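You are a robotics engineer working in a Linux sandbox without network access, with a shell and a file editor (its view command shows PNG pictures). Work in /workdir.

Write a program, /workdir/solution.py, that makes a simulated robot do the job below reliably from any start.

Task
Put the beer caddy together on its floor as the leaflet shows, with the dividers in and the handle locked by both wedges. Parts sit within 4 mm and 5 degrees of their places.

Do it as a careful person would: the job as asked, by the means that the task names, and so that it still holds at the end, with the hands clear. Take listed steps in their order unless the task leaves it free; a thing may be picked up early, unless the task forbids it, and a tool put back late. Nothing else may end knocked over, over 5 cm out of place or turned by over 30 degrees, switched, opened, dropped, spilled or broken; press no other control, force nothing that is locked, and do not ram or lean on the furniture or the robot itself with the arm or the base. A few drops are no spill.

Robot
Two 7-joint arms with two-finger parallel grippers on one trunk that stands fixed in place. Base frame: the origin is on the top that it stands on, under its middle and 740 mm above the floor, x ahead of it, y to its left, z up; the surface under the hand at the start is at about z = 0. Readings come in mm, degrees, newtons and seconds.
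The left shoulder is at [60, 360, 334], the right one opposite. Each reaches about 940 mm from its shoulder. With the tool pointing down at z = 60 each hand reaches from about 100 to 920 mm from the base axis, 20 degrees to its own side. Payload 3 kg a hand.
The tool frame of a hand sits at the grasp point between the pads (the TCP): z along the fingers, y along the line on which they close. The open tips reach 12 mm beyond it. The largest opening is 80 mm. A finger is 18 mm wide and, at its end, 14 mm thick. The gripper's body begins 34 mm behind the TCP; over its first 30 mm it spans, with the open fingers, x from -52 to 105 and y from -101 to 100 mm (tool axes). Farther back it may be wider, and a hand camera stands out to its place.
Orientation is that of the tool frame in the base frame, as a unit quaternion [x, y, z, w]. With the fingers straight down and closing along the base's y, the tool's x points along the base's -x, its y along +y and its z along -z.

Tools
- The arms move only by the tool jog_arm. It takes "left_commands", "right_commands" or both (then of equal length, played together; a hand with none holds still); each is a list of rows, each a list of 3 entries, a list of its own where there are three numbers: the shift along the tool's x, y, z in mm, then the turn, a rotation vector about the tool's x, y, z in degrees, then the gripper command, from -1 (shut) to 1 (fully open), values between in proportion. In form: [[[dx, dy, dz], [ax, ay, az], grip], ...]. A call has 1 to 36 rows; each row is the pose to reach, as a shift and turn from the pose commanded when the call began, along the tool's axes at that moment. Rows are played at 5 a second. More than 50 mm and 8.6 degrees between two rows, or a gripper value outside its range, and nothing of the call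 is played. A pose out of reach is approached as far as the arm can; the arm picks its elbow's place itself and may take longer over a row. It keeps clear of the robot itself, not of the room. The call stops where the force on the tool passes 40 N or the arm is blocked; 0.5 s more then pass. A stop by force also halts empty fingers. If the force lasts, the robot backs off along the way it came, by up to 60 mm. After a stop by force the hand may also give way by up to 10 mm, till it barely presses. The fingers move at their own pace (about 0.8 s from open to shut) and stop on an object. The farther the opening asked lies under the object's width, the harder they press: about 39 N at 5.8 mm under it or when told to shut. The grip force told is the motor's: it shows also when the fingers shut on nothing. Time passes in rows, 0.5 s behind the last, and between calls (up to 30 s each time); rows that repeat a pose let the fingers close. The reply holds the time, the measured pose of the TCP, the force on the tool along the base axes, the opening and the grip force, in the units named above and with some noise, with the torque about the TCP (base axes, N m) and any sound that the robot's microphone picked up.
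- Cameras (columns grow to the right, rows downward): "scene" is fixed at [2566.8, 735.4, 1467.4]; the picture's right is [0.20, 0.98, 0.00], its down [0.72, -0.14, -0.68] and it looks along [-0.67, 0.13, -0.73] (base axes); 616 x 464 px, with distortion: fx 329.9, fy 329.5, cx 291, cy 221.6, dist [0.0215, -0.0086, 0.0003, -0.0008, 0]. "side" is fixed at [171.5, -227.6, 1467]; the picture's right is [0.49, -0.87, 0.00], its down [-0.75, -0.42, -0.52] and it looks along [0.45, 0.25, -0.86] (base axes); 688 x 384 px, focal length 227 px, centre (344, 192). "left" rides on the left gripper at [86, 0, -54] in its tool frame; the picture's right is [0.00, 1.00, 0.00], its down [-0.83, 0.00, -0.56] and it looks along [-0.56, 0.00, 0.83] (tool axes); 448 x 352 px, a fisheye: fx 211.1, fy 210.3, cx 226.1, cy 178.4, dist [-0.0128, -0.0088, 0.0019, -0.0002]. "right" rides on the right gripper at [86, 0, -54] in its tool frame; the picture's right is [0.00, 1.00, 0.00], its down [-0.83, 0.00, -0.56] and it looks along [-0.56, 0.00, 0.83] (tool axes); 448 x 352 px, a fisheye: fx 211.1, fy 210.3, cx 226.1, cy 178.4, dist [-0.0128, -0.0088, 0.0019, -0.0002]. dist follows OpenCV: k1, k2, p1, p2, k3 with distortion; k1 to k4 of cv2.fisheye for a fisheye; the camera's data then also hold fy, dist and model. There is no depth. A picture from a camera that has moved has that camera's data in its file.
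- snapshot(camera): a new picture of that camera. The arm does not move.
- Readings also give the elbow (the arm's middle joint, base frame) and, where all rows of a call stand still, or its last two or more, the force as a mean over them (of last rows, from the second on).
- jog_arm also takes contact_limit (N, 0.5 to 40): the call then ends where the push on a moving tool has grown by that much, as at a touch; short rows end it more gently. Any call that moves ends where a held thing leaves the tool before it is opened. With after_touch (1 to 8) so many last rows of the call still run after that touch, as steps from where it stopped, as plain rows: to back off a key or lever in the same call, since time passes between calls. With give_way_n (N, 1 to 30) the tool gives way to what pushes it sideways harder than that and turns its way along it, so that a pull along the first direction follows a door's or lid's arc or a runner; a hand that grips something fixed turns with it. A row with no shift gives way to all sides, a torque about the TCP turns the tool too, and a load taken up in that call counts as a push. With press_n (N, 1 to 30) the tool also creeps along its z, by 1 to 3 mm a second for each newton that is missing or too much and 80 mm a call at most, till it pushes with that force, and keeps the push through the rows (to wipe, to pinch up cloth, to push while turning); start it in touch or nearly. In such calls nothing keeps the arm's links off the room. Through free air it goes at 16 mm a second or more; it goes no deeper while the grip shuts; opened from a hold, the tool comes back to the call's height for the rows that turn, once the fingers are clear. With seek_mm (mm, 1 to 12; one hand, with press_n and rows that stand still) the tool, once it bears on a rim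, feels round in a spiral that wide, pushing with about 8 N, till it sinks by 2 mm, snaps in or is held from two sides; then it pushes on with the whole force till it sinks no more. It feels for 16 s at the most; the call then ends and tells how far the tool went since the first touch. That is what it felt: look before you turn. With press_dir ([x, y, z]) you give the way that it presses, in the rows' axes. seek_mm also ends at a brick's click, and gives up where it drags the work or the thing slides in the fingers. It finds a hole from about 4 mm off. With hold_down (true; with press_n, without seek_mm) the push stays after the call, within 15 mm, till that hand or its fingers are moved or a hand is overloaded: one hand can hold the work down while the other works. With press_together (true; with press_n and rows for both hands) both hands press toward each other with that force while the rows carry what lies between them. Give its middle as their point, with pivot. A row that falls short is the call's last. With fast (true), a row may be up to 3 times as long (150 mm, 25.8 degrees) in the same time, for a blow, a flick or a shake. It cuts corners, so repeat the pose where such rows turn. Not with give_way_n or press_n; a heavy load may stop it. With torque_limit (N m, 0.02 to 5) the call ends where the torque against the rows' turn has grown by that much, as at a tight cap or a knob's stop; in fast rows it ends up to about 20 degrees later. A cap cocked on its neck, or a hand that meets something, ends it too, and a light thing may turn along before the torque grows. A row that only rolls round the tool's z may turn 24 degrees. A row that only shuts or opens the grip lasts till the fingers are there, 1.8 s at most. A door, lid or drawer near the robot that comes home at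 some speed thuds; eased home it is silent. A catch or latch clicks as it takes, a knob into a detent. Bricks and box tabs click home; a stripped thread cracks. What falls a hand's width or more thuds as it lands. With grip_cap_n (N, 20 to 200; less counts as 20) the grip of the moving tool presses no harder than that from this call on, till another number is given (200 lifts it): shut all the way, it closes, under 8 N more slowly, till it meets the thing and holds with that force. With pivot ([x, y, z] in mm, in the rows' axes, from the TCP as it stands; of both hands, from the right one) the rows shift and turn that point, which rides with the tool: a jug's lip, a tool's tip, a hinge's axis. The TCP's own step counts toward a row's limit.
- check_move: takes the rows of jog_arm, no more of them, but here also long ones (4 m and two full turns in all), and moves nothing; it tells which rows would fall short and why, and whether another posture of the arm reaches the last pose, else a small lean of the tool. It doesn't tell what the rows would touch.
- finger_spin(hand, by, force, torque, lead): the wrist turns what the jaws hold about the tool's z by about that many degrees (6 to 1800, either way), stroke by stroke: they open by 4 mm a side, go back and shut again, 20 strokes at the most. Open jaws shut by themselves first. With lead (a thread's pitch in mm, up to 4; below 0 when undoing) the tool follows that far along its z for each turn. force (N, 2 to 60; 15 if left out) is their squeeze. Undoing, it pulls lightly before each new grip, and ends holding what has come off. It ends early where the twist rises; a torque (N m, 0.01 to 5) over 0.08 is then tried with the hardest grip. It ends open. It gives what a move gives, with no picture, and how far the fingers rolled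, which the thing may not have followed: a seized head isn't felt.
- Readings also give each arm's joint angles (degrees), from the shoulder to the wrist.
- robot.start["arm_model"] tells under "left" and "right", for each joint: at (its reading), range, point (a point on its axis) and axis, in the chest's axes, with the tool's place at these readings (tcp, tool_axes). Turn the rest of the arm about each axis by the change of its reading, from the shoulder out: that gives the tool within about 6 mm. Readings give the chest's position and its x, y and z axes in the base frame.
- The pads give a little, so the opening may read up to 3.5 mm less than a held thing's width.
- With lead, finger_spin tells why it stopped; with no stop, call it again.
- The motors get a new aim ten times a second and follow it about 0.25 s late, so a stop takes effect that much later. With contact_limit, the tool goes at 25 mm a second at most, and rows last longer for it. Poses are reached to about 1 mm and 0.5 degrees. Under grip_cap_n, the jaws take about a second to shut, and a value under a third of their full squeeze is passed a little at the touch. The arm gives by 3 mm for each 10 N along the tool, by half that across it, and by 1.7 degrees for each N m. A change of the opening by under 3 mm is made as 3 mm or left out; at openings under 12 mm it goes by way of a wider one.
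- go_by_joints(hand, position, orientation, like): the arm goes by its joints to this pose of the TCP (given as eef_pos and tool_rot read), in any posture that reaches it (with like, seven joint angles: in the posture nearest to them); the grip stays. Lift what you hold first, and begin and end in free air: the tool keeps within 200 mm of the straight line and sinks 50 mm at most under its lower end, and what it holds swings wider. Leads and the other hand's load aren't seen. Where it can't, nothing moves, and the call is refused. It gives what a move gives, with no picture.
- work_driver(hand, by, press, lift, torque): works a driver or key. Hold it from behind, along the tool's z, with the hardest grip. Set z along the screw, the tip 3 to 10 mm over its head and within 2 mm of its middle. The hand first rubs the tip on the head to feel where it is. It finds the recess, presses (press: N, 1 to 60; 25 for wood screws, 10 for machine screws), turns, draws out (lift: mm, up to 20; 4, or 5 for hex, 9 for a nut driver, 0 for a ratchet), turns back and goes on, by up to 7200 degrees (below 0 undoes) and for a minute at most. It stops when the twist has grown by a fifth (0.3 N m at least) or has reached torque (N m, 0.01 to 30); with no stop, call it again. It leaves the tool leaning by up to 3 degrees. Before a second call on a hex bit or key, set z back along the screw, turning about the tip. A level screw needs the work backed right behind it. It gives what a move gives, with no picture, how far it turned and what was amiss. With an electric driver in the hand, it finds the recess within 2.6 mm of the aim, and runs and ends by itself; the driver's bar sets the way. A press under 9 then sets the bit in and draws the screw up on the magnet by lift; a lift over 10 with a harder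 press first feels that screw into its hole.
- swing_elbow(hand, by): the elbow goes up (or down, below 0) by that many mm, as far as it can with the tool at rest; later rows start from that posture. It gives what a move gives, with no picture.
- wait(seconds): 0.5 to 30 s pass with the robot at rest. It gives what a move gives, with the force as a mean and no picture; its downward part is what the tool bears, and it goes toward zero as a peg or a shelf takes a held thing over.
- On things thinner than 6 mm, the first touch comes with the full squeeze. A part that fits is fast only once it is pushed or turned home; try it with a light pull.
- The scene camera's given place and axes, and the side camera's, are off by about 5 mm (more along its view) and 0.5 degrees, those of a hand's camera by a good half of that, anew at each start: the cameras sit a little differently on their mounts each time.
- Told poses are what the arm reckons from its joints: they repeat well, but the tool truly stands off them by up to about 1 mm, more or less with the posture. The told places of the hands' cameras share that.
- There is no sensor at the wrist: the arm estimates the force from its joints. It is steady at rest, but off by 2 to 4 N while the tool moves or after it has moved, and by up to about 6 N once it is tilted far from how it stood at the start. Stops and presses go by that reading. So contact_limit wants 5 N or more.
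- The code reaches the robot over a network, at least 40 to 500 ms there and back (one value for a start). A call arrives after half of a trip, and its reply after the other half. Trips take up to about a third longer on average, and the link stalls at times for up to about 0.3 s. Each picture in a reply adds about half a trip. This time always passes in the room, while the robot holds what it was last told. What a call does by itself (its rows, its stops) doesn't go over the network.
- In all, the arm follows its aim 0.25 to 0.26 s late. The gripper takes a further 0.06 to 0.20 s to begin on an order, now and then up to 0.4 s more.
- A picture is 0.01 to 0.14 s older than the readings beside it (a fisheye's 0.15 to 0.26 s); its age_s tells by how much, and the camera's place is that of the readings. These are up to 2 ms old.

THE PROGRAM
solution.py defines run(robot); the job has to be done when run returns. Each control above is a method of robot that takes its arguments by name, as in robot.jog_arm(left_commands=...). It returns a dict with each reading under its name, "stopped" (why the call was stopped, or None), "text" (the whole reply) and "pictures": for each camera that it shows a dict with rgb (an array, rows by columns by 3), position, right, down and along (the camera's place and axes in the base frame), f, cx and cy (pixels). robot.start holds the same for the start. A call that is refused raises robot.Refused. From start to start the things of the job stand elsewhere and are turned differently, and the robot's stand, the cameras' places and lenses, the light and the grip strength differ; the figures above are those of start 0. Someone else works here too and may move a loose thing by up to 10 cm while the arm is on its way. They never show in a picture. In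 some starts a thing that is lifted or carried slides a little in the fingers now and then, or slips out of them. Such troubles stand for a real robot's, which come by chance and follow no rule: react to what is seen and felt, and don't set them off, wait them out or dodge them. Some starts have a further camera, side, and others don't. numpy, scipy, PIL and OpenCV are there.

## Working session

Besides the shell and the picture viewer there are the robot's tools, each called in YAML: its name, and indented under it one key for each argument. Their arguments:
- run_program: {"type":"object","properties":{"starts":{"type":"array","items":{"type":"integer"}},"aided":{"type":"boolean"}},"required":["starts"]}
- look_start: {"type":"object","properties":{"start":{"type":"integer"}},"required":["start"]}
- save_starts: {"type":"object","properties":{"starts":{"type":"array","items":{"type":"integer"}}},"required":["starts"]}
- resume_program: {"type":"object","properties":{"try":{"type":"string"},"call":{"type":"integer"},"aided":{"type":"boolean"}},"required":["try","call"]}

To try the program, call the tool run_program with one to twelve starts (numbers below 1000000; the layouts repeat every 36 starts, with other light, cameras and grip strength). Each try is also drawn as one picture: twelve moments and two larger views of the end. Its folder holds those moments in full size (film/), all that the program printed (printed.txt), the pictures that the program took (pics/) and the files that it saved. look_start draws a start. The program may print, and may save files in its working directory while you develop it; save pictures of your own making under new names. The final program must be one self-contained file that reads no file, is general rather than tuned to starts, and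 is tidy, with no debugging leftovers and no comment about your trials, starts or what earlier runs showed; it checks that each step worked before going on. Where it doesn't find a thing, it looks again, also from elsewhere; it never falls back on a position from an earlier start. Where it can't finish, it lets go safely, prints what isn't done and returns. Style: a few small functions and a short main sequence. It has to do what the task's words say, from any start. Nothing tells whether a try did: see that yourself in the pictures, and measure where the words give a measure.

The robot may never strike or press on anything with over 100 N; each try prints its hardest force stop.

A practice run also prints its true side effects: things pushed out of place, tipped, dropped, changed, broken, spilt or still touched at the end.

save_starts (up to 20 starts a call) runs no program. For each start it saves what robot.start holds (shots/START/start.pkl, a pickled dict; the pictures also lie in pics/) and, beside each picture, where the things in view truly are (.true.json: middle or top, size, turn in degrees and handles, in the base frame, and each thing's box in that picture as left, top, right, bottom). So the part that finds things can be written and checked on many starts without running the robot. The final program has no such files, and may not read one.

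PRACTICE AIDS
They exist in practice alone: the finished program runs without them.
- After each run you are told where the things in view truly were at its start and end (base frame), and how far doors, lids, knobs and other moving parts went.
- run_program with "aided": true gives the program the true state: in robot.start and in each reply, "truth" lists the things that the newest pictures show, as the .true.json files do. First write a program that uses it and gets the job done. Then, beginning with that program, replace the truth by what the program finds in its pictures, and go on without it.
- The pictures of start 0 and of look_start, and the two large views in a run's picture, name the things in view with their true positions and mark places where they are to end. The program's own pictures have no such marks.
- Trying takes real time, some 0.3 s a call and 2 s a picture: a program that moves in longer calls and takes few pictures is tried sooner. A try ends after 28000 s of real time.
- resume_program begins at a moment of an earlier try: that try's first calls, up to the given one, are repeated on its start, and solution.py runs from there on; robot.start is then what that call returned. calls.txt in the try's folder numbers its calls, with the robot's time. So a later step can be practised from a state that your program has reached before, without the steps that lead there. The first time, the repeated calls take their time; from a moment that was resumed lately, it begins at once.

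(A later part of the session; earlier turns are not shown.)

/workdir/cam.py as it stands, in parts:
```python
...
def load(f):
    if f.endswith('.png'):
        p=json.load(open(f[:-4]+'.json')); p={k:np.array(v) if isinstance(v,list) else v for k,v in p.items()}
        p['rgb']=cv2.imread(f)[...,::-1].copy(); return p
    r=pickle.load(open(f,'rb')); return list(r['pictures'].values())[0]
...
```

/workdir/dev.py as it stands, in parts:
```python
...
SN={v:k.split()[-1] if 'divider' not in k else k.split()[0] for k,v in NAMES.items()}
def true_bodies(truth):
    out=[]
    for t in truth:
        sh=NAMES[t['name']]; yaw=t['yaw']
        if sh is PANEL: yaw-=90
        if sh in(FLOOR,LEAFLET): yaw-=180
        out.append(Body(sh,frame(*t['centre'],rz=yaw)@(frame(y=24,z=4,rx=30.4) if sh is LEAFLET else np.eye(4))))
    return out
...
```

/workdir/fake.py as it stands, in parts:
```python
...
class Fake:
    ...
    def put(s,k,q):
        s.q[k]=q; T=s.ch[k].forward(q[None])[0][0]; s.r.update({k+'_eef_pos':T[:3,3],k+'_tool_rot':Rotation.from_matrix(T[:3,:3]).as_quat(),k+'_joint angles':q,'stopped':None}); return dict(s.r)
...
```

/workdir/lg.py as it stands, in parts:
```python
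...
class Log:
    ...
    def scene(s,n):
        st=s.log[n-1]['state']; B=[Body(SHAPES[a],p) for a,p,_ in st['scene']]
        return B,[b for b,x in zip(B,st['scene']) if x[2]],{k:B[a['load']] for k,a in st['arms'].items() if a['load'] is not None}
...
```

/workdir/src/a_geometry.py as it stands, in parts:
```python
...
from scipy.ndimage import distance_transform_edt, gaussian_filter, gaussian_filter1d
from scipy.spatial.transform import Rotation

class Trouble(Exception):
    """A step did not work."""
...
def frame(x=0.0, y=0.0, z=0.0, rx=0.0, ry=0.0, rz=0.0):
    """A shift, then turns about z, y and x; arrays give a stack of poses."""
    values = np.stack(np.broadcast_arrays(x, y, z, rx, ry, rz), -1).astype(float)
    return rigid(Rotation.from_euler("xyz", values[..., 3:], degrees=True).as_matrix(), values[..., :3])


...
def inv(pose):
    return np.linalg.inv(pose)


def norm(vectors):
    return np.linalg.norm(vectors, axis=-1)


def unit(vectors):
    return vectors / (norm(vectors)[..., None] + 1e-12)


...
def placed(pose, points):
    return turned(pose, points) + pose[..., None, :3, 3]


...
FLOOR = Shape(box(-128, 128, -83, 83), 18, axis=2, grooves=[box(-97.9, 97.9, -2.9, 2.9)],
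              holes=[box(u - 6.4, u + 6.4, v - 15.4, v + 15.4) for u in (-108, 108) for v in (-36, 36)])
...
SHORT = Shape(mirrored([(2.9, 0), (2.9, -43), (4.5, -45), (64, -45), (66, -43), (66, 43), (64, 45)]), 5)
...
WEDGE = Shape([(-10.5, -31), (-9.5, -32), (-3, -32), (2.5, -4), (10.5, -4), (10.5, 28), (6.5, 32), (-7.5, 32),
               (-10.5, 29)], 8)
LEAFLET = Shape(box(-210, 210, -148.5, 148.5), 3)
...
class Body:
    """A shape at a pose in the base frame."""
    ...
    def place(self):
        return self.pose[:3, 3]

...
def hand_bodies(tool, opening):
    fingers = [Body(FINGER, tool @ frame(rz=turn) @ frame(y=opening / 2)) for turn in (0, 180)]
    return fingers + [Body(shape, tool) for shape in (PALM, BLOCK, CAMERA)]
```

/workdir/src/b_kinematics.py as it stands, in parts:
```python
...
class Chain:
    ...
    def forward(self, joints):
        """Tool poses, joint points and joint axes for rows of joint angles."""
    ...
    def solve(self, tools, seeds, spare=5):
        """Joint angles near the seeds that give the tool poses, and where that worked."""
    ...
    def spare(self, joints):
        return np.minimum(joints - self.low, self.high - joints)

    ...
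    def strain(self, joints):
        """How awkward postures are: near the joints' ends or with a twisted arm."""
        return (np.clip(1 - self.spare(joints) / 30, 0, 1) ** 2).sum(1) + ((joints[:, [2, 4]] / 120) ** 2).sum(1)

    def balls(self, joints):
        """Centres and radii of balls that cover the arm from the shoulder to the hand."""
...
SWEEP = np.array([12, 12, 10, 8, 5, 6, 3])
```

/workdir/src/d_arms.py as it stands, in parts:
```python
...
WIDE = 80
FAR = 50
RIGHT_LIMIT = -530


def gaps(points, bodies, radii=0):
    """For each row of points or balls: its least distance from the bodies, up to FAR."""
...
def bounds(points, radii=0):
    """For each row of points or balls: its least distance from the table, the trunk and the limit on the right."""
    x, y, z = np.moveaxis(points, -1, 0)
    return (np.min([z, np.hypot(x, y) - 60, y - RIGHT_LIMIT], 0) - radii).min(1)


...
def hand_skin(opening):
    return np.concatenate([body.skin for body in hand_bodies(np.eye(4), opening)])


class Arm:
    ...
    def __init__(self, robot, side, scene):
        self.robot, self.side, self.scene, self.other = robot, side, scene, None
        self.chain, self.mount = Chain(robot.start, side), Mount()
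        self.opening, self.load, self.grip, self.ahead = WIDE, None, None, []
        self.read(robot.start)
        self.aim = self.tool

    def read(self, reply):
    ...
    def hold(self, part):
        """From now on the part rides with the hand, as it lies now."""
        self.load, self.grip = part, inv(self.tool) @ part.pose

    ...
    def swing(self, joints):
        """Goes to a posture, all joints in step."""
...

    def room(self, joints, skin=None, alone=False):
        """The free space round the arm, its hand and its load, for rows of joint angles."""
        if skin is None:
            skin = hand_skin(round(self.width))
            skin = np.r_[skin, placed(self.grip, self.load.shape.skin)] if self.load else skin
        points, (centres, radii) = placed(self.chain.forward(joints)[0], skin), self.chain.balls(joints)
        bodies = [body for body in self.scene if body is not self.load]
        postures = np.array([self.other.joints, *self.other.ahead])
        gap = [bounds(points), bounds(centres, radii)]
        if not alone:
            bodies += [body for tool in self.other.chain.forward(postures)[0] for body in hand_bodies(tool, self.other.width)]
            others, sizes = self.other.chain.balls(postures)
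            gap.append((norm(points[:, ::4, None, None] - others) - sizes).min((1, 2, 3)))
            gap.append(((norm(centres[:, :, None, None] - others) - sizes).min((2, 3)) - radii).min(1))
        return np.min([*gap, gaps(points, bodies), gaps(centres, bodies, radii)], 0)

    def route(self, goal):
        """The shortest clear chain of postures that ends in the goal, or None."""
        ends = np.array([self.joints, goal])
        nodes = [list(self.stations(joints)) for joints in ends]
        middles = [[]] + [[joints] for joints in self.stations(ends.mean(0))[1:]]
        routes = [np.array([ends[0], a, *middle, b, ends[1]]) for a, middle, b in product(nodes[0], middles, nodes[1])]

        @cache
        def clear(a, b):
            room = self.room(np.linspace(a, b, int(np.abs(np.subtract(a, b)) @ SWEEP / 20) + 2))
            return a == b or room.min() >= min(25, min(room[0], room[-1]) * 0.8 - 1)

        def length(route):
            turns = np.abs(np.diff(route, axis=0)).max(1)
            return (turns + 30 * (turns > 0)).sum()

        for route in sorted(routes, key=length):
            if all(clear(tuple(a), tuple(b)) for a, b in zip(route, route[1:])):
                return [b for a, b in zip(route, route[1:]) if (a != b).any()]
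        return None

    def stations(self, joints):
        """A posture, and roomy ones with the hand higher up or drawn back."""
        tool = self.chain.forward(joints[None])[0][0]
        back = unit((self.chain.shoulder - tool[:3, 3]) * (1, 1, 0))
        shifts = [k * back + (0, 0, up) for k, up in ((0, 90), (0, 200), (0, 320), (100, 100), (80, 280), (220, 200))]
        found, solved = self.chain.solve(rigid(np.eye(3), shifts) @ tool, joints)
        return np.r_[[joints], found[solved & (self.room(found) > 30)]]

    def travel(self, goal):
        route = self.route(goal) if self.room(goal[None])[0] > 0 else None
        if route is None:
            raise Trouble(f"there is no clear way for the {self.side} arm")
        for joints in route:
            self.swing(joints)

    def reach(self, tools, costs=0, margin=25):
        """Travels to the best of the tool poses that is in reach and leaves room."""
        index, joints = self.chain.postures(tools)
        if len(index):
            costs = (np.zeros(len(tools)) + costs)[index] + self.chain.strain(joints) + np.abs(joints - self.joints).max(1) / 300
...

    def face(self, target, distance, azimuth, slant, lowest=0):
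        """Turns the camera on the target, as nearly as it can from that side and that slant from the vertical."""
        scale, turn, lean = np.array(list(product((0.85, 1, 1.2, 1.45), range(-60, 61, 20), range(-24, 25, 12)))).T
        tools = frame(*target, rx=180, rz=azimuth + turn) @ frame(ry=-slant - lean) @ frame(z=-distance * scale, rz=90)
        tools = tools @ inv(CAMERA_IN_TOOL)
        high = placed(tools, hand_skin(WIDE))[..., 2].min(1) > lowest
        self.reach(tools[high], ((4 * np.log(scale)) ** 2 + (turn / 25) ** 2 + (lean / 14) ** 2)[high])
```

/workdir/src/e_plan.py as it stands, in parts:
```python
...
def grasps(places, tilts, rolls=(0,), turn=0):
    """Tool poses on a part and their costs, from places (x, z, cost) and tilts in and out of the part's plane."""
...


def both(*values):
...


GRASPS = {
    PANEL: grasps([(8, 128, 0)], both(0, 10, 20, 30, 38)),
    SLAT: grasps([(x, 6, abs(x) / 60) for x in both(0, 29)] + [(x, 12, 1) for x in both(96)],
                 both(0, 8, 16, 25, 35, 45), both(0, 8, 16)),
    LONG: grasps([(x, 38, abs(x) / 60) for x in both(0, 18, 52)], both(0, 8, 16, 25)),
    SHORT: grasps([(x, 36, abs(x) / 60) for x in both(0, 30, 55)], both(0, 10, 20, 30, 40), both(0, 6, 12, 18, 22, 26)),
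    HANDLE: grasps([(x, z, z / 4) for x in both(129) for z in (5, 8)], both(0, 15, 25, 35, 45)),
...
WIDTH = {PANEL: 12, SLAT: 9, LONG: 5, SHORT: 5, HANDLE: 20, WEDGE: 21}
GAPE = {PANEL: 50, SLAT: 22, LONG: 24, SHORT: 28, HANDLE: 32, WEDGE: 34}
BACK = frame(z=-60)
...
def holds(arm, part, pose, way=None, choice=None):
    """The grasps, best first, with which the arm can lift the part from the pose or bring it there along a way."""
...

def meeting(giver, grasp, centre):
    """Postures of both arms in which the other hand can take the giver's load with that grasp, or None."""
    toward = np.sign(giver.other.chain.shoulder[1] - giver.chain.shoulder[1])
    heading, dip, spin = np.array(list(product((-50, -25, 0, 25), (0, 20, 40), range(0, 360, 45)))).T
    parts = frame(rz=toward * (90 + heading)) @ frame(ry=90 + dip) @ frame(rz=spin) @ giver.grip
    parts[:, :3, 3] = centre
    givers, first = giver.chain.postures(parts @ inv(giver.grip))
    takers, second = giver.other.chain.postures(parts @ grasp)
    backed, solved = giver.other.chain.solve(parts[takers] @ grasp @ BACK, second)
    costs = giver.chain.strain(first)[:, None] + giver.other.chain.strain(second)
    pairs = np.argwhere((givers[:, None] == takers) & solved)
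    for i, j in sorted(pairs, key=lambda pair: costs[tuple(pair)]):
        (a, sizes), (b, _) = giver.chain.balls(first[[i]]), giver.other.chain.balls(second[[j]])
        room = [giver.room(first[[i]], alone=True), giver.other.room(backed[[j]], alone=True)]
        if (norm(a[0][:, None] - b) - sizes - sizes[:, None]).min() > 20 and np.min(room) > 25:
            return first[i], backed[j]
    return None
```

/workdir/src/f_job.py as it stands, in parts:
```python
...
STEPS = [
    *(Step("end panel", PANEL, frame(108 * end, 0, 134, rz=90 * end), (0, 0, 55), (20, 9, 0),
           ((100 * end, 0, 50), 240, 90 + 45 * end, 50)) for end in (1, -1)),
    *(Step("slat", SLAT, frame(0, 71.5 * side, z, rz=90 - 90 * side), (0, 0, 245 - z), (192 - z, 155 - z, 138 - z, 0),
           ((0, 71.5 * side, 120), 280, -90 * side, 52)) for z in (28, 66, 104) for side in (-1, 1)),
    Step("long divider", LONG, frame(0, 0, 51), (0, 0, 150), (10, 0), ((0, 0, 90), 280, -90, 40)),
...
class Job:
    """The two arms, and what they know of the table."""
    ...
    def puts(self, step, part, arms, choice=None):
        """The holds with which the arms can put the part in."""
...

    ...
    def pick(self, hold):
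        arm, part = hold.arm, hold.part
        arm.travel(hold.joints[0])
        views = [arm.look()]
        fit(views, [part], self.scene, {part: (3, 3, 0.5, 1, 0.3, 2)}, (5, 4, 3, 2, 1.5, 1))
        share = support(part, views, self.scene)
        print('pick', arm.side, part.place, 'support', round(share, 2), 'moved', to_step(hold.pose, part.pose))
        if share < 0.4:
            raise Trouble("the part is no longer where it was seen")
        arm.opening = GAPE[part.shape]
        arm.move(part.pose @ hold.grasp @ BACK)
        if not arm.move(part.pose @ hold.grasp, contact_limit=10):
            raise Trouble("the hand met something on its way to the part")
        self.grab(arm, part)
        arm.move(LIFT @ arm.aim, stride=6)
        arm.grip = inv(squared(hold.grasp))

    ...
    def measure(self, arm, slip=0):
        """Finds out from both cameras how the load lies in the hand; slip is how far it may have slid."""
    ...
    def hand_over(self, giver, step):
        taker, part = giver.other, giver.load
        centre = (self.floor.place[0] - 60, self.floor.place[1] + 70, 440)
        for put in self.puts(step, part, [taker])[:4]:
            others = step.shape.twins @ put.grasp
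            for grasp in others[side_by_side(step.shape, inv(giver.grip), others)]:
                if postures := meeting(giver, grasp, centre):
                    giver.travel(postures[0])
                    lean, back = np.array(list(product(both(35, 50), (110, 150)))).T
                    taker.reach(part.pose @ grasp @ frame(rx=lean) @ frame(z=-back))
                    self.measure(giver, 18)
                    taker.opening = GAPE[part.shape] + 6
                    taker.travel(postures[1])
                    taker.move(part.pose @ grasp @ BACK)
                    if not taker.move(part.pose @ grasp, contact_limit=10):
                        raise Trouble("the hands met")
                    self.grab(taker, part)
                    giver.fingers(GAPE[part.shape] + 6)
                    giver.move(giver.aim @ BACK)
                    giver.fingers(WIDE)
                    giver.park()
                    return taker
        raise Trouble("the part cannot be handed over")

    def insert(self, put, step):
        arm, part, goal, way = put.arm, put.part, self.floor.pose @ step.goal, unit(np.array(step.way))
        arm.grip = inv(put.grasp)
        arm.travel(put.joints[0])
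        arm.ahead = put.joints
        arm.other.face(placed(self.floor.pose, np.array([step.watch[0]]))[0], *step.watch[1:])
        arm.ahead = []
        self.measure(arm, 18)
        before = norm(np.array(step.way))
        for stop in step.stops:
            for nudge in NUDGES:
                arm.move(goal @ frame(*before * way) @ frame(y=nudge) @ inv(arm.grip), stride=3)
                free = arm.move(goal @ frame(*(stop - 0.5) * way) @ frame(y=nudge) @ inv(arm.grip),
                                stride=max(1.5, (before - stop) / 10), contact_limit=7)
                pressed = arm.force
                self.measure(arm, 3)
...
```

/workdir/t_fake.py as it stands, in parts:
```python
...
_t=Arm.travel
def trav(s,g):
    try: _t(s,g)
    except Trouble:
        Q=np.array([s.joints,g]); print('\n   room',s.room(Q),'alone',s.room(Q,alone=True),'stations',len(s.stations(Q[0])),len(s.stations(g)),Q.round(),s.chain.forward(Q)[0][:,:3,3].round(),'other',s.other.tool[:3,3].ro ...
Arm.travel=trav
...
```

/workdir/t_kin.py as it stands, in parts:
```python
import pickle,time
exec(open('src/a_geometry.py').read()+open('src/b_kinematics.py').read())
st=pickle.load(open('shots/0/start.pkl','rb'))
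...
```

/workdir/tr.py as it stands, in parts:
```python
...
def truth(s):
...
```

```bash
cd /workdir && cat > t_sh.py <<'E'
from fake import *
def desc(h):
    g=h.grasp; back=-g[:3,2]
    return f'{h.arm.side[0]} c{h.cost:.1f} y{(h.pose[1,:3]@g[:3,3]):.0f} lean{np.degrees(np.arcsin(h.pose[:2,:3]@back)).round().astype(int).tolist()} cam{(h.pose[1,:3]@g[:3,0]).round():.0f}'
for n in map(int,sys.argv[1:]):
    R=Fake(n); J=Job(R); J.scene+=true_bodies(truth(n)); J.floor=[b for b in J.scene if b.shape is FLOOR][0]; J.built.append(J.floor)
    if not any(b.shape is LEAFLET for b in J.scene): J.scene.append(Body(LEAFLET,frame(598,J.floor.place[1]-247,138,rx=30.2)))
    for st in STEPS[:10]:
        p=min((b for b in J.scene if b.shape is st.shape and b not in J.built),key=lambda b:b.place[0]); p.pose=J.floor.pose@st.goal; J.built.append(p)
    p=[b for b in J.scene if b.shape is SHORT and b not in J.built][0]
    print(n,[b.place for b in J.scene if b.shape is LEAFLET],'PICK',*[desc(h) for h in holds(J.right,p,p.pose)],sep=' | ')
    if n==18: print('PUT',*[desc(h) for h in J.puts(STEPS[10],p,J.arms)],sep=' | ')
E
python t_sh.py 18 0 26 20; python - <<'E'
from tr import *
for s in range(36):
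    T=truth(s); f=[t for t in T if 'floor' in t['name']]; l=[t for t in T if 'leaflet' in t['name']]
    print(s,f[0]['centre'][:2],(l[0]['centre'][:2],l[0]['yaw']) if l else None,end='; ')
E
```

```text
18 | [array([ 598., -512.,  138.])] | PICK | r c12.6 y30 lean[-26, 0] cam1 | r c12.6 y30 lean[-26, 0] cam-1 | r c14.4 y55 lean[-26, -10] cam1 | r c14.5 y55 lean[-26, -10] cam-1
PUT | r c3.8 y-30 lean[0, -40] cam-1 | r c3.8 y-30 lean[0, -40] cam1 | r c4.8 y-55 lean[0, -10] cam1 | r c4.8 y-55 lean[0, -20] cam1 | r c5.0 y-55 lean[0, -30] cam-1 | r c5.1 y-55 lean[0, -30] cam1 | r c5.7 y-55 lean[0, -40] cam-1 | r c5.7 y-55 lean[0, -40] cam1
0 | [array([ 571.42, -398.  ,  137.  ])] | PICK | r c15.6 y-55 lean[-22, -30] cam-1
26 | [array([ 523., -450.,  137.])] | PICK
20 | [array([ 568.58, -417.  ,  137.  ])] | PICK | r c15.3 y-55 lean[-22, -30] cam-1
0 [560.0, -165.0] ([571.0, -422.0], 179.0); 1 [560.0, -165.0] ([578.0, -431.0], 177.0); 2 [560.0, -165.0] ([578.0, -424.0], -179.0); 3 [560.0, -165.0] ([572.0, -437.0], 180.0); 4 [560.0, -165.0] ([583.0, -428.0], 179.0); 5 [560.0, -165.0] ([608.0, -425.0], -179.0); 6 [560.0, -165.0] ([531.0, -448.0], 180.0); 7 [560.0, -165.0] ([532.0, -442.0], -177.0); 8 [560.0, -165.0] ([584.0, -443.0], 180.0); 9 [560.0, -165.0] ([613.0, -436.0], -176.0); 10 [560.0, -165.0] ([542.0, -427.0], 179.0); 11 [560.0, -165.0] ([500.0, -430.0], -177.0); 12 [560.0, -165.0] ([634.0, -433.0], -177.0); 13 [560.0, -165.0] ([664.0, -427.0], 178.0); 14 [560.0, -165.0] ([548.0, -440.0], -178.0); 15 [560.0, -165.0] ([537.0, -425.0], -178.0); 16 [560.0, -165.0] ([558.0, -435.0], -179.0); 17 [560.0, -165.0] ([471.0, -437.0], 176.0); 18 [560.0, -265.0] None; 19 [560.0, -165.0] ([488.0, -433.0], 180.0); 20 [560.0, -165.0] ([569.0, -441.0], -179.0); 21 [560.0, -165.0]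 ([574.0, -422.0], 180.0); 22 [560.0, -165.0] ([622.0, -424.0], 180.0); 23 [560.0, -165.0] ([541.0, -448.0], -180.0); 24 [560.0, -165.0] ([666.0, -432.0], 178.0); 25 [560.0, -165.0] ([586.0, -436.0], 177.0); 26 [560.0, -215.0] ([523.0, -474.0], 180.0); 27 [560.0, -165.0] ([594.0, -441.0], 178.0); 28 [560.0, -215.0] ([581.0, -478.0], 177.0); 29 [560.0, -165.0] ([579.0, -432.0], -178.0); 30 [560.0, -165.0] ([547.0, -437.0], 176.0); 31 [560.0, -165.0] ([560.0, -441.0], 180.0); 32 [560.0, -165.0] ([504.0, -439.0], 178.0); 33 [560.0, -165.0] ([466.0, -418.0], 180.0); 34 [560.0, -165.0] ([554.0, -442.0], 178.0); 35 [560.0, -165.0] ([594.0, -430.0], -179.0); 
```

```bash
cd /workdir && python - <<'E'
s=open('src/d_arms.py').read()
a=s.index('    def route(self'); b=s.index('    def face(self')
s=s[:a]+'''    def route(self, goal):
        """The quickest clear chain of postures that ends in the goal, or None."""
        ends = np.array([self.joints, goal])
        tight = self.room(ends)
        if tight.min() <= 0:
            return None

        def clear(a, b):
            way = np.linspace(a, b, int(np.abs(a - b) @ SWEEP / 20) + 2)
            wanted = np.minimum(tight - 1 + np.abs(way[:, None] - ends) @ SWEEP / 60, MARGIN).min(1)
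            return (self.room(way[::5]) >= wanted[::5]).all() and (self.room(way) >= wanted).all()

        if clear(*ends):
            return ends[1:]
        nodes = np.r_[ends, self.stations(ends)]
        times, checked = np.abs(nodes[:, None] - nodes).max(2) + 30, set()
        for _ in range(500):
            before, path = dijkstra(times, indices=1, return_predecessors=True)[1], [0]
            while before[path[-1]] >= 0:
                path.append(before[path[-1]])
            legs = [leg for leg in zip(path, path[1:]) if leg not in checked]
            if not legs:
                return nodes[path[1:]] if path[1:] else None
            checked.add(legs[0])
            if not clear(*nodes[list(legs[0])]):
                times[legs[0]] = times[legs[0][::-1]] = 0
        return None

    def stations(self, ends):
        """Roomy postures round the way between two: with the hand higher up, drawn back or anyhow."""
        way = np.linspace(*ends, 5).repeat(6, 0)
        tools = self.chain.forward(way)[0]
        back, up = np.tile([(0, 70), (0, 160), (0, 300), (100, 100), (80, 280), (220, 200)], (5, 1)).T
        tools[:, :3, 3] += back[:, None] * unit((self.chain.shoulder - tools[:, :3, 3]) * (1, 1, 0)) + np.outer(up, (0, 0, 1))
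        found = self.chain.solve(tools, way)[0]
        found = np.r_[found, np.random.default_rng(0).normal(found.repeat(2, 0), 15)]
        return found[(self.chain.spare(found).min(1) > 4) & (self.room(found) > MARGIN)]

    def travel(self, goal, then=()):
        """Goes to a posture; the other arm first makes way if it is near that one or those that are to follow."""
        postures = np.array([goal, *then])
        crowded = (self.room(postures) < np.minimum(self.room(postures, alone=True), MARGIN)).any()
        route = None if crowded and len(then) else self.route(goal)
        if route is None and not self.other.load:
            self.other.park(postures)
            route = self.route(goal)
        if route is None:
            raise Trouble(f"there is no clear way for the {self.side} arm")
        for joints in route:
            self.swing(joints)

    def reach(self, tools, costs, avoid=()):
        """Travels to the best of the tool poses that leaves room, also for these postures of the other arm."""
        index, joints = self.chain.postures(tools)
        costs = costs[index] + self.chain.strain(joints) + np.abs(joints - self.joints).max(1, initial=0) / 300
        roomy = (goal for goal in joints[np.argsort(costs)] if self.room(goal[None], avoid=avoid)[0] > MARGIN)
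        for route in map(self.route, islice(roomy, 3)):
            if route is not None:
                for posture in route:
                    self.swing(posture)
                return
        raise Trouble(f"the {self.side} arm cannot get there")

    def park(self, avoid=()):
        x, y, _ = self.chain.shoulder
        ahead, height, yaw = np.array(list(product((220, 290, 360), (470, 560, 650), range(0, 360, 30)))).T
        self.reach(frame(x + ahead, y + 20, height, rx=180, rz=yaw), np.abs(ahead - 290) / 100 + height / 200, avoid)

'''+s[b:]
s=s.replace("def face(self, target, distance, azimuth, slant, lowest=0):","def face(self, target, distance, azimuth, slant, lowest=0, avoid=()):")
s=s.replace("(lean / 14) ** 2)[high])","(lean / 14) ** 2)[high], avoid)")
a=s.index('    def room(self'); b=s.index('    def route(self')
s=s[:a]+'''    def extent(self, joints):
        """For rows of joint angles: points on the hand and its load, and the centres and radii of the arm's balls."""
        skin = hand_skin(round(self.width))
        skin = np.r_[skin, placed(self.grip, self.load.shape.skin)] if self.load else skin
        return placed(self.chain.forward(joints)[0], skin), *self.chain.balls(joints)

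    def elbow_room(self, joints, postures):
        """For rows of joint angles: the least distance from the other arm in any of its postures."""
        (points, centres, radii), (others, sizes) = self.extent(joints), self.other.chain.balls(postures)
        hands = [body for tool in self.other.chain.forward(postures)[0] for body in hand_bodies(tool, self.other.width)]
        return np.min([gaps(points, hands), gaps(centres, hands, radii),
                       (cdist(points[:, ::4].reshape(-1, 3), others.reshape(-1, 3)).reshape(len(joints), -1, len(sizes)) - sizes).min((1, 2)),
                       ((norm(centres[:, :, None, None] - others) - sizes).min((2, 3)) - radii).min(1)], 0)

    def room(self, joints, avoid=()):
        """For rows of joint angles: the free space round the arm; the other one counts as it stands and in these postures."""
        points, centres, radii = self.extent(joints)
        bodies = [body for body in self.scene if body is not self.load]
        return np.min([bounds(points), bounds(centres, radii), gaps(points, bodies), gaps(centres, bodies, radii),
                       self.elbow_room(joints, np.array([self.other.joints, *avoid]))], 0)

'''+s[b:]
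s=s.replace('''        crowded = (self.room(postures) < np.minimum(self.room(postures, alone=True), MARGIN)).any()
        route = None if crowded and len(then) else self.route(goal)
''','''        crowded = self.elbow_room(postures, self.other.joints[None]).min() < MARGIN
        route = None if crowded and not self.other.load else self.route(goal)
''')
s=s.replace("FAR = 50\n","FAR = 50\nMARGIN = 25\n").replace("self.opening, self.load, self.grip, self.ahead = WIDE, None, None, []","self.opening, self.load, self.grip = WIDE, None, None")
open('src/d_arms.py','w').write(s)

s=open('src/a_geometry.py').read()
s=s.replace("from scipy.spatial.transform","from scipy.sparse.csgraph import dijkstra\nfrom scipy.spatial.distance import cdist\nfrom scipy.spatial.transform")
open('src/a_geometry.py','w').write(s)

s=open('src/e_plan.py').read()
s=s.replace("both(0, 6, 12, 18, 22, 26))","both(0, 6, 12, 20, 24, 28, 32, 36))").replace("SHORT: 28,","SHORT: 34,")
s=s.replace("SHORT: grasps([(x, 36, abs(x) / 60) for x in both(0, 30, 55)]","SHORT: grasps([(x, 36, 0) for x in both(55)]")
a=s.index('def meeting')
s=s[:a]+'''def meetings(giver, grasp, centre):
    """Postures of both arms, the best first, in which the other hand can go for the giver's load with that grasp."""
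    taker = giver.other
    toward = np.sign(taker.chain.shoulder[1] - giver.chain.shoulder[1])
    heading, dip, spin = np.array(list(product((-50, -25, 0, 25), (0, 20, 40, 60), range(0, 360, 45)))).T
    parts = frame(rz=toward * (90 + heading)) @ frame(ry=90 + dip) @ frame(rz=spin) @ giver.grip
    parts[:, :3, 3] = centre
    givers, first = giver.chain.postures(parts @ inv(giver.grip))
    takers, second = taker.chain.postures(parts @ grasp)
    backed, solved = taker.chain.solve(parts[takers] @ grasp @ BACK, second)
    bodies = [body for body in giver.scene if body is not giver.load]
    solved &= taker.clearance(backed, bodies) > MARGIN
    costs = giver.chain.strain(first)[:, None] + taker.chain.strain(second) + taker.chain.strain(backed)
    pairs = np.argwhere((givers[:, None] == takers) & solved & (giver.clearance(first, bodies) > MARGIN)[:, None])
    for i, j in sorted(pairs, key=lambda pair: costs[tuple(pair)]):
        if taker.elbow_room(second[[j]], first[[i]])[0] > 8:
            yield first[i], backed[j]
'''
open('src/e_plan.py','w').write(s)

s=open('src/d_arms.py').read()
a=s.index('    def room(self'); b=s.index('    def route(self')
s=s[:a]+'''    def clearance(self, joints, bodies):
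        """For rows of joint angles: the least distance from the bodies and the bounds of the workplace."""
        points, centres, radii = self.extent(joints)
        return np.min([bounds(points), bounds(centres, radii), gaps(points, bodies), gaps(centres, bodies, radii)], 0)

    def room(self, joints, avoid=()):
        """For rows of joint angles: the free space round the arm; the other one counts as it stands and in these postures."""
        return np.minimum(self.clearance(joints, [body for body in self.scene if body is not self.load]),
                          self.elbow_room(joints, np.array([self.other.joints, *avoid])))

'''+s[b:]
open('src/d_arms.py','w').write(s)

s=open('src/f_job.py').read()
s=s.replace("        arm.travel(hold.joints[0])\n","        arm.travel(hold.joints[0], hold.joints)\n")
s=s.replace('''                if postures := meeting(giver, grasp, centre):
                    giver.travel(postures[0])
                    lean, back = np.array(list(product(both(35, 50), (110, 150)))).T
                    taker.reach(part.pose @ grasp @ frame(rx=lean) @ frame(z=-back))
                    self.measure(giver, 18)
                    taker.opening = GAPE[part.shape] + 6
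                    taker.travel(postures[1])
''','''                for postures in meetings(giver, grasp, centre):
                    giver.travel(postures[0])
                    taker.travel(postures[1])
                    self.measure(giver, 18)
                    taker.opening = GAPE[part.shape] + 6
''')
s=s.replace('''        arm.travel(put.joints[0])
        arm.ahead = put.joints
        arm.other.face(placed(self.floor.pose, np.array([step.watch[0]]))[0], *step.watch[1:])
        arm.ahead = []
''','''        arm.travel(put.joints[0], put.joints)
        arm.other.face(placed(self.floor.pose, np.array([step.watch[0]]))[0], *step.watch[1:], avoid=put.joints)
''')
open('src/f_job.py','w').write(s)
s=open('t_fake.py').read()
s=s.replace("def trav(s,g):","def trav(s,g,*a):").replace("_t(s,g)","_t(s,g,*a)").replace("'alone',s.room(Q,alone=True),'stations',len(s.stations(Q[0])),len(s.stations(g))","len(s.stations(Q))")
open('t_fake.py','w').write(s)
E
(python t_fake.py 0 > tmp/a.txt 2>&1 &  python t_fake.py 18 > tmp/b.txt 2>&1; wait); cat tmp/a.txt tmp/b.txt
```

```text
===== 0
0 end panel   pick [ 850. -300.] r c0.7 u8 lean[-10.  -0.] cam[-1.  0.] | put r c0.3 u8 lean[ -0. -10.] cam[-0. -1.] | 2s robot 40
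1 end panel   pick [ 270. -300.] l c0.5 u8 lean[-0. -0.] cam[-1.  0.] | put l c0.2 u8 lean[-0.  0.] cam[-0.  1.] | 
   TROUBLE the right arm cannot get there ['ins', 'insert', 'face', 'reach']
4s robot 57
2 slat   pick [ 338. -110.] r c6.1 u-29 lean[0. 8.] cam[ 0. -1.] | put r c1.5 u-29 lean[ 8. -0.] cam[-1.  0.] | 11s robot 101
3 slat   pick [ 376. -110.] r c4.9 u-96 lean[0. 0.] cam[ 0. -1.] | put l c0.9 u-29 lean[0. 0.] cam[ 1. -0.] | 10s robot 159
4 slat   pick [ 300. -110.] l c6.8 u-96 lean[-0. 35.] cam[-0.  1.] | put r c0.9 u0 lean[16.  0.] cam[-1. -0.] | 8s robot 217
5 slat   pick [ 819. -131.] r c6.8 u96 lean[  0. -25.] cam[ 0. -1.] | put l c0.9 u0 lean[-16.  -0.] cam[ 1. -0.] | 7s robot 284
6 slat   pick [ 744. -110.] l c7.5 u-96 lean[-0.  8.] cam[-0.  1.] | put r c0.9 u0 lean[16.  0.] cam[-1. -0.] | 5s robot 342
7 slat   pick [ 782. -110.] l c5.0 u-96 lean[-0. 16.] cam[-0.  1.] | put r c1.2 u0 lean[8. 0.] cam[-1. -0.] | 
   TROUBLE the left arm cannot get there ['ins', 'insert', 'face', 'reach']
5s robot 372
8 long divider   pick [ 225. -120.] l c3.2 u18 lean[-0. -0.] cam[-0.  1.] | put l c2.4 u18 lean[-0.  0.] cam[-1.  0.] | 
   room [50.   4.5] 44 [[ 67.  14.   5. 133.  -2.  34. -17.]
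 [ 46.  39.  -1.  74.   0.  67.  45.]] [[ 225. -138.  140.]
 [ 578. -165.  248.]] other [ 350. -340.  470.]

   TROUBLE there is no clear way for the left arm ['ins', 'insert', 'trav', 'travel']
7s robot 384
9 short divider   pick [ 875. -130.] r c8.7 u55 lean[ -6. -20.] cam[-0.  1.] | put r c3.6 u55 lean[ 0. 20.] cam[-0. -1.] | 5s robot 425
10 short divider
   TROUBLE no short divider can be gripped ['choose']
2s robot 427
11 handle   pick [582. -15.] r c10.0 u129 lean[-35.   5.] cam[ 1. -0.] | put l c2.4 u-129 lean[-0.  0.] cam[1. 0.] | 3s robot 491
12 wedge   pick [ 730. -285.] r c4.7 u0 lean[-0. -8.] cam[0. 1.] | put r c3.0 u-0 lean[0. 8.] cam[-0. -1.] | 2s robot 529
13 wedge   pick [ 390. -285.] r c4.7 u0 lean[-0. -8.] cam[0. 1.] | put r c3.4 u0 lean[-0.  8.] cam[ 0. -1.] | 
   room [24.02  8.27] 48 [[ 17.  -6.  -3. 167.  25.  18.  80.]
 [ 26.  20.  -8.  88.  -5.  74. -70.]] [[ 390. -285.  112.]
 [ 685. -165.  351.]] other [350. 380. 470.]

   TROUBLE there is no clear way for the right arm ['ins', 'insert', 'trav', 'travel']
2s robot 544
===== 18
0 end panel   pick [ 850. -400.] r c0.7 u8 lean[-10.  -0.] cam[-1.  0.] | put r c0.3 u8 lean[ -0. -10.] cam[-0. -1.] | 2s robot 41
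1 end panel   pick [ 270. -400.] r c1.6 u8 lean[20. -0.] cam[-1.  0.] | put r c0.4 u8 lean[  0. -20.] cam[-0.  1.] | 1s robot 75
2 slat   pick [ 271. -195.] l c5.8 u-96 lean[-1. 16.] cam[-0.  1.] | 
   room [29.06 29.31] 26 [[   1.  -49.    2.  140.    2.   89.   92.]
 [ -10.   31.    5.   88.   63.  141. -126.]] [[ 350. -340.  470.]
 [ 550. -237.  429.]] other [ 522. -213.  533.]

   TROUBLE there is no clear way for the right arm ['hand_over', 'trav', 'travel']
14s robot 92
3 slat   pick [ 338. -210.] l c5.3 u29 lean[-0. -0.] cam[-0.  1.] | put l c0.9 u-29 lean[ 0. -0.] cam[ 1. -0.] | 8s robot 137
4 slat   pick [ 376. -210.] l c4.6 u-96 lean[-0. -0.] cam[-0.  1.] | put r c0.9 u0 lean[16.  0.] cam[-1. -0.] | 8s robot 200
5 slat   pick [ 782. -210.] r c7.5 u-96 lean[0. 0.] cam[ 0. -1.] | put l c0.9 u0 lean[-16.   0.] cam[ 1. -0.] | 6s robot 258
6 slat   pick [ 744. -210.] l c5.3 u-96 lean[-0. 25.] cam[-0.  1.] | put r c0.9 u0 lean[16.  0.] cam[-1. -0.] | 6s robot 321
7 slat   pick [ 820. -210.] r c4.6 u-96 lean[ 0. -8.] cam[ 0. -1.] | put l c0.6 u-0 lean[-0.  0.] cam[-1.  0.] | 3s robot 380
8 long divider   pick [ 225. -220.] l c3.7 u18 lean[-0. -0.] cam[-0.  1.] | put l c2.8 u-18 lean[ 0. -0.] cam[ 1. -0.] | 
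   room [50.    4.49] 28 [[  65.   27.   10.  112.   -7.   42.  -11.]
 [  43.   58.   21.   43.  -18.   81. -122.]] [[ 225. -238.  140.]
 [ 542. -265.  248.]] other [ 350. -340.  470.]

   TROUBLE there is no clear way for the left arm ['ins', 'insert', 'trav', 'travel']
5s robot 391
9 short divider   pick [ 875. -230.] r c7.9 u55 lean[ -6. -20.] cam[-0.  1.] | put r c3.6 u55 lean[ 0. 20.] cam[-0. -1.] | 5s robot 432
10 short divider
   TROUBLE no short divider can be gripped ['choose']
2s robot 434
11 handle   pick [ 553. -117.] l c6.0 u129 lean[0. 0.] cam[ 1. -0.] | put l c2.4 u-129 lean[ 0. -0.] cam[ 1. -0.] | 
   room [ 16.53 -13.71] 41 [[  50.   30.    0.  121.   -0.   29. -144.]
 [  70.   19.   14.  105.   -5.   57.  -94.]] [[ 428.  -84.   64.]
 [ 141. -265.  257.]] other [ 380. -360.  470.]

   TROUBLE the right arm cannot get there ['ins', 'insert', 'trav', 'travel', 'park', 'reach']
2s robot 447
12 wedge   pick [ 390. -385.] r c4.8 u0 lean[-0.  0.] cam[0. 1.] | put r c3.0 u0 lean[0. 0.] cam[0. 1.] | 3s robot 483
13 wedge
   TROUBLE no wedge can be gripped ['choose']
0s robot 485
```

```bash
cd /workdir && python t_sh.py 18 0 26 | cut -c1-900; cat > t_w.py <<'E'
from fake import *
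n=18
R=Fake(n); J=Job(R); J.scene+=true_bodies(truth(n)); J.floor=[b for b in J.scene if b.shape is FLOOR][0]; J.built.append(J.floor)
J.scene.append(Body(LEAFLET,frame(598,J.floor.place[1]-247,138,rx=30.2)))
for st in STEPS[:13]:
    p=min((b for b in J.scene if b.shape is st.shape and b not in J.built),key=lambda b:b.place[0]); p.pose=J.floor.pose@st.goal; J.built.append(p)
p=[b for b in J.scene if b.shape is WEDGE and b not in J.built][0]; a=J.right; bodies=[b for b in J.scene if b is not p]
for g in GRASPS[WEDGE][0]:
    T=p.pose@g; pts=placed(T[None],hand_skin(GAPE[WEDGE])); i,q=a.chain.postures(T[None],(0,-30,30,-60,60)); c,r=a.chain.balls(q)
    print((-T[:3,2]).round(2),T[1,0].round(),{SN[b.shape]:round(gaps(pts,[b])[0]) for b in bodies if gaps(pts,[b])[0]<12},gaps(c,bodies,r).round(),bounds(c,r).round())
E
python t_w.py
```

```text
18 | [array([ 598., -512.,  138.])] | PICK | r c12.4 y55 lean[-28, 0] cam-1 | r c12.4 y55 lean[-28, 0] cam1 | r c12.5 y55 lean[-31, 10] cam-1 | r c13.0 y55 lean[-31, 10] cam1
PUT | r c3.8 y-55 lean[0, -10] cam1 | r c3.9 y-55 lean[0, -20] cam1 | r c4.1 y-55 lean[0, -30] cam-1 | r c4.1 y-55 lean[0, -30] cam1 | r c4.8 y-55 lean[0, -40] cam-1 | r c4.8 y-55 lean[0, -40] cam1
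0 | [array([ 571.42, -398.  ,  137.  ])] | PICK | r c13.0 y-55 lean[-24, -40] cam-1 | r c13.0 y-55 lean[-24, -40] cam1 | r c14.1 y-55 lean[-27, -40] cam1 | r c14.1 y-55 lean[-27, -40] cam-1
26 | [array([ 523., -450.,  137.])] | PICK | r c11.9 y-55 lean[-21, -40] cam1 | r c12.4 y-55 lean[-21, -40] cam-1 | r c12.7 y-55 lean[-24, -40] cam1 | r c12.7 y-55 lean[-24, -40] cam-1 | r c13.9 y-55 lean[-27, -40] cam1 | r c13.9 y-55 lean[-27, -40] cam-1
[-0.  0.  1.] 1.0 {'panel': 11} [-40. -17. -56.  -1. -48.] [ 67.  11.  70. -26.  70.]
[ 0. -0.  1.] -1.0 {'panel': 11, 'leaflet': 8} [-40. -15. -17.   8. -56. -39.  -1.  23. -48. -53.] [  67.    8.   11.  -49.   99.   63.  -26. -100.   99.   99.]
[-0.    0.14  0.99] 1.0 {'panel': 2, 'slat': 8} [-29. -15. -44.  -4. -55.] [ 84.  29.  88. -15.  88.]
[0.   0.14 0.99] -1.0 {'panel': 2, 'slat': 8} [-29. -14. -15.  -4. -44. -28.  -5.   9. -55. -39.] [ 84.  26.  29. -32. 102.  82.  -9. -79. 102. 102.]
[-0.   -0.14  0.99] 1.0 {} [-27.  -8. -33.   9. -25.] [ 50.  -8.  53. -45.  53.]
[ 0.   -0.14  0.99] -1.0 {'leaflet': 0} [-27.  -7.  -8.  19. -33. -26.   9.  37. -25. -33.] [  50.  -10.   -8.  -65.   64.   45.  -45. -120.   64.   64.]
[-0.    0.28  0.96] 1.0 {'panel': -3, 'slat': -1} [-25. -15. -37. -14. -53.] [102.  40. 102.  36. 102.]
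[0.   0.28 0.96] -1.0 {'panel': -3, 'slat': -1} [-25. -15. -16.  -5. -37. -24.  -9.  -9. -52. -31.] [102.  43.  45. -15. 102. 101.   7. -58. 102. 102.]
[-0.   -0.28  0.96] 1.0 {} [-3. 10. -3. 25.  2.] [ 30. -26.  30. -63.  30.]
[ 0.   -0.28  0.96] -1.0 {'leaflet': 0} [-3. 10. 10. 34. -3. -2. 25. 32.  2. -4.] [  30.  -27.  -26.  -84.   30.   29.  -63. -139.   30.   30.]
[-0.    0.41  0.91] 1.0 {'panel': -4, 'slat': -3} [-27. -23. -31. -23. -42.] [102.  90. 102.  90. 102.]
[0.   0.41 0.91] -1.0 {'panel': -4, 'slat': -3} [-27. -19. -19. -16. -31. -27. -18. -14. -42. -30.] [102.  60.  61.   1. 102. 102.  22. -41. 102. 102.]
[-0.   -0.41  0.91] 1.0 {} [9. 9. 9. 9. 9.] [ -3. -42.  -3. -83.  -3.]
[ 0.   -0.41  0.91] -1.0 {'leaflet': -1} [26. 35. 34. 26. 27. 26. 33. 11. 32. 26.] [  -3.  -43.  -42. -106.   -3.   -3.  -83. -158.   -3.   -3.]
```

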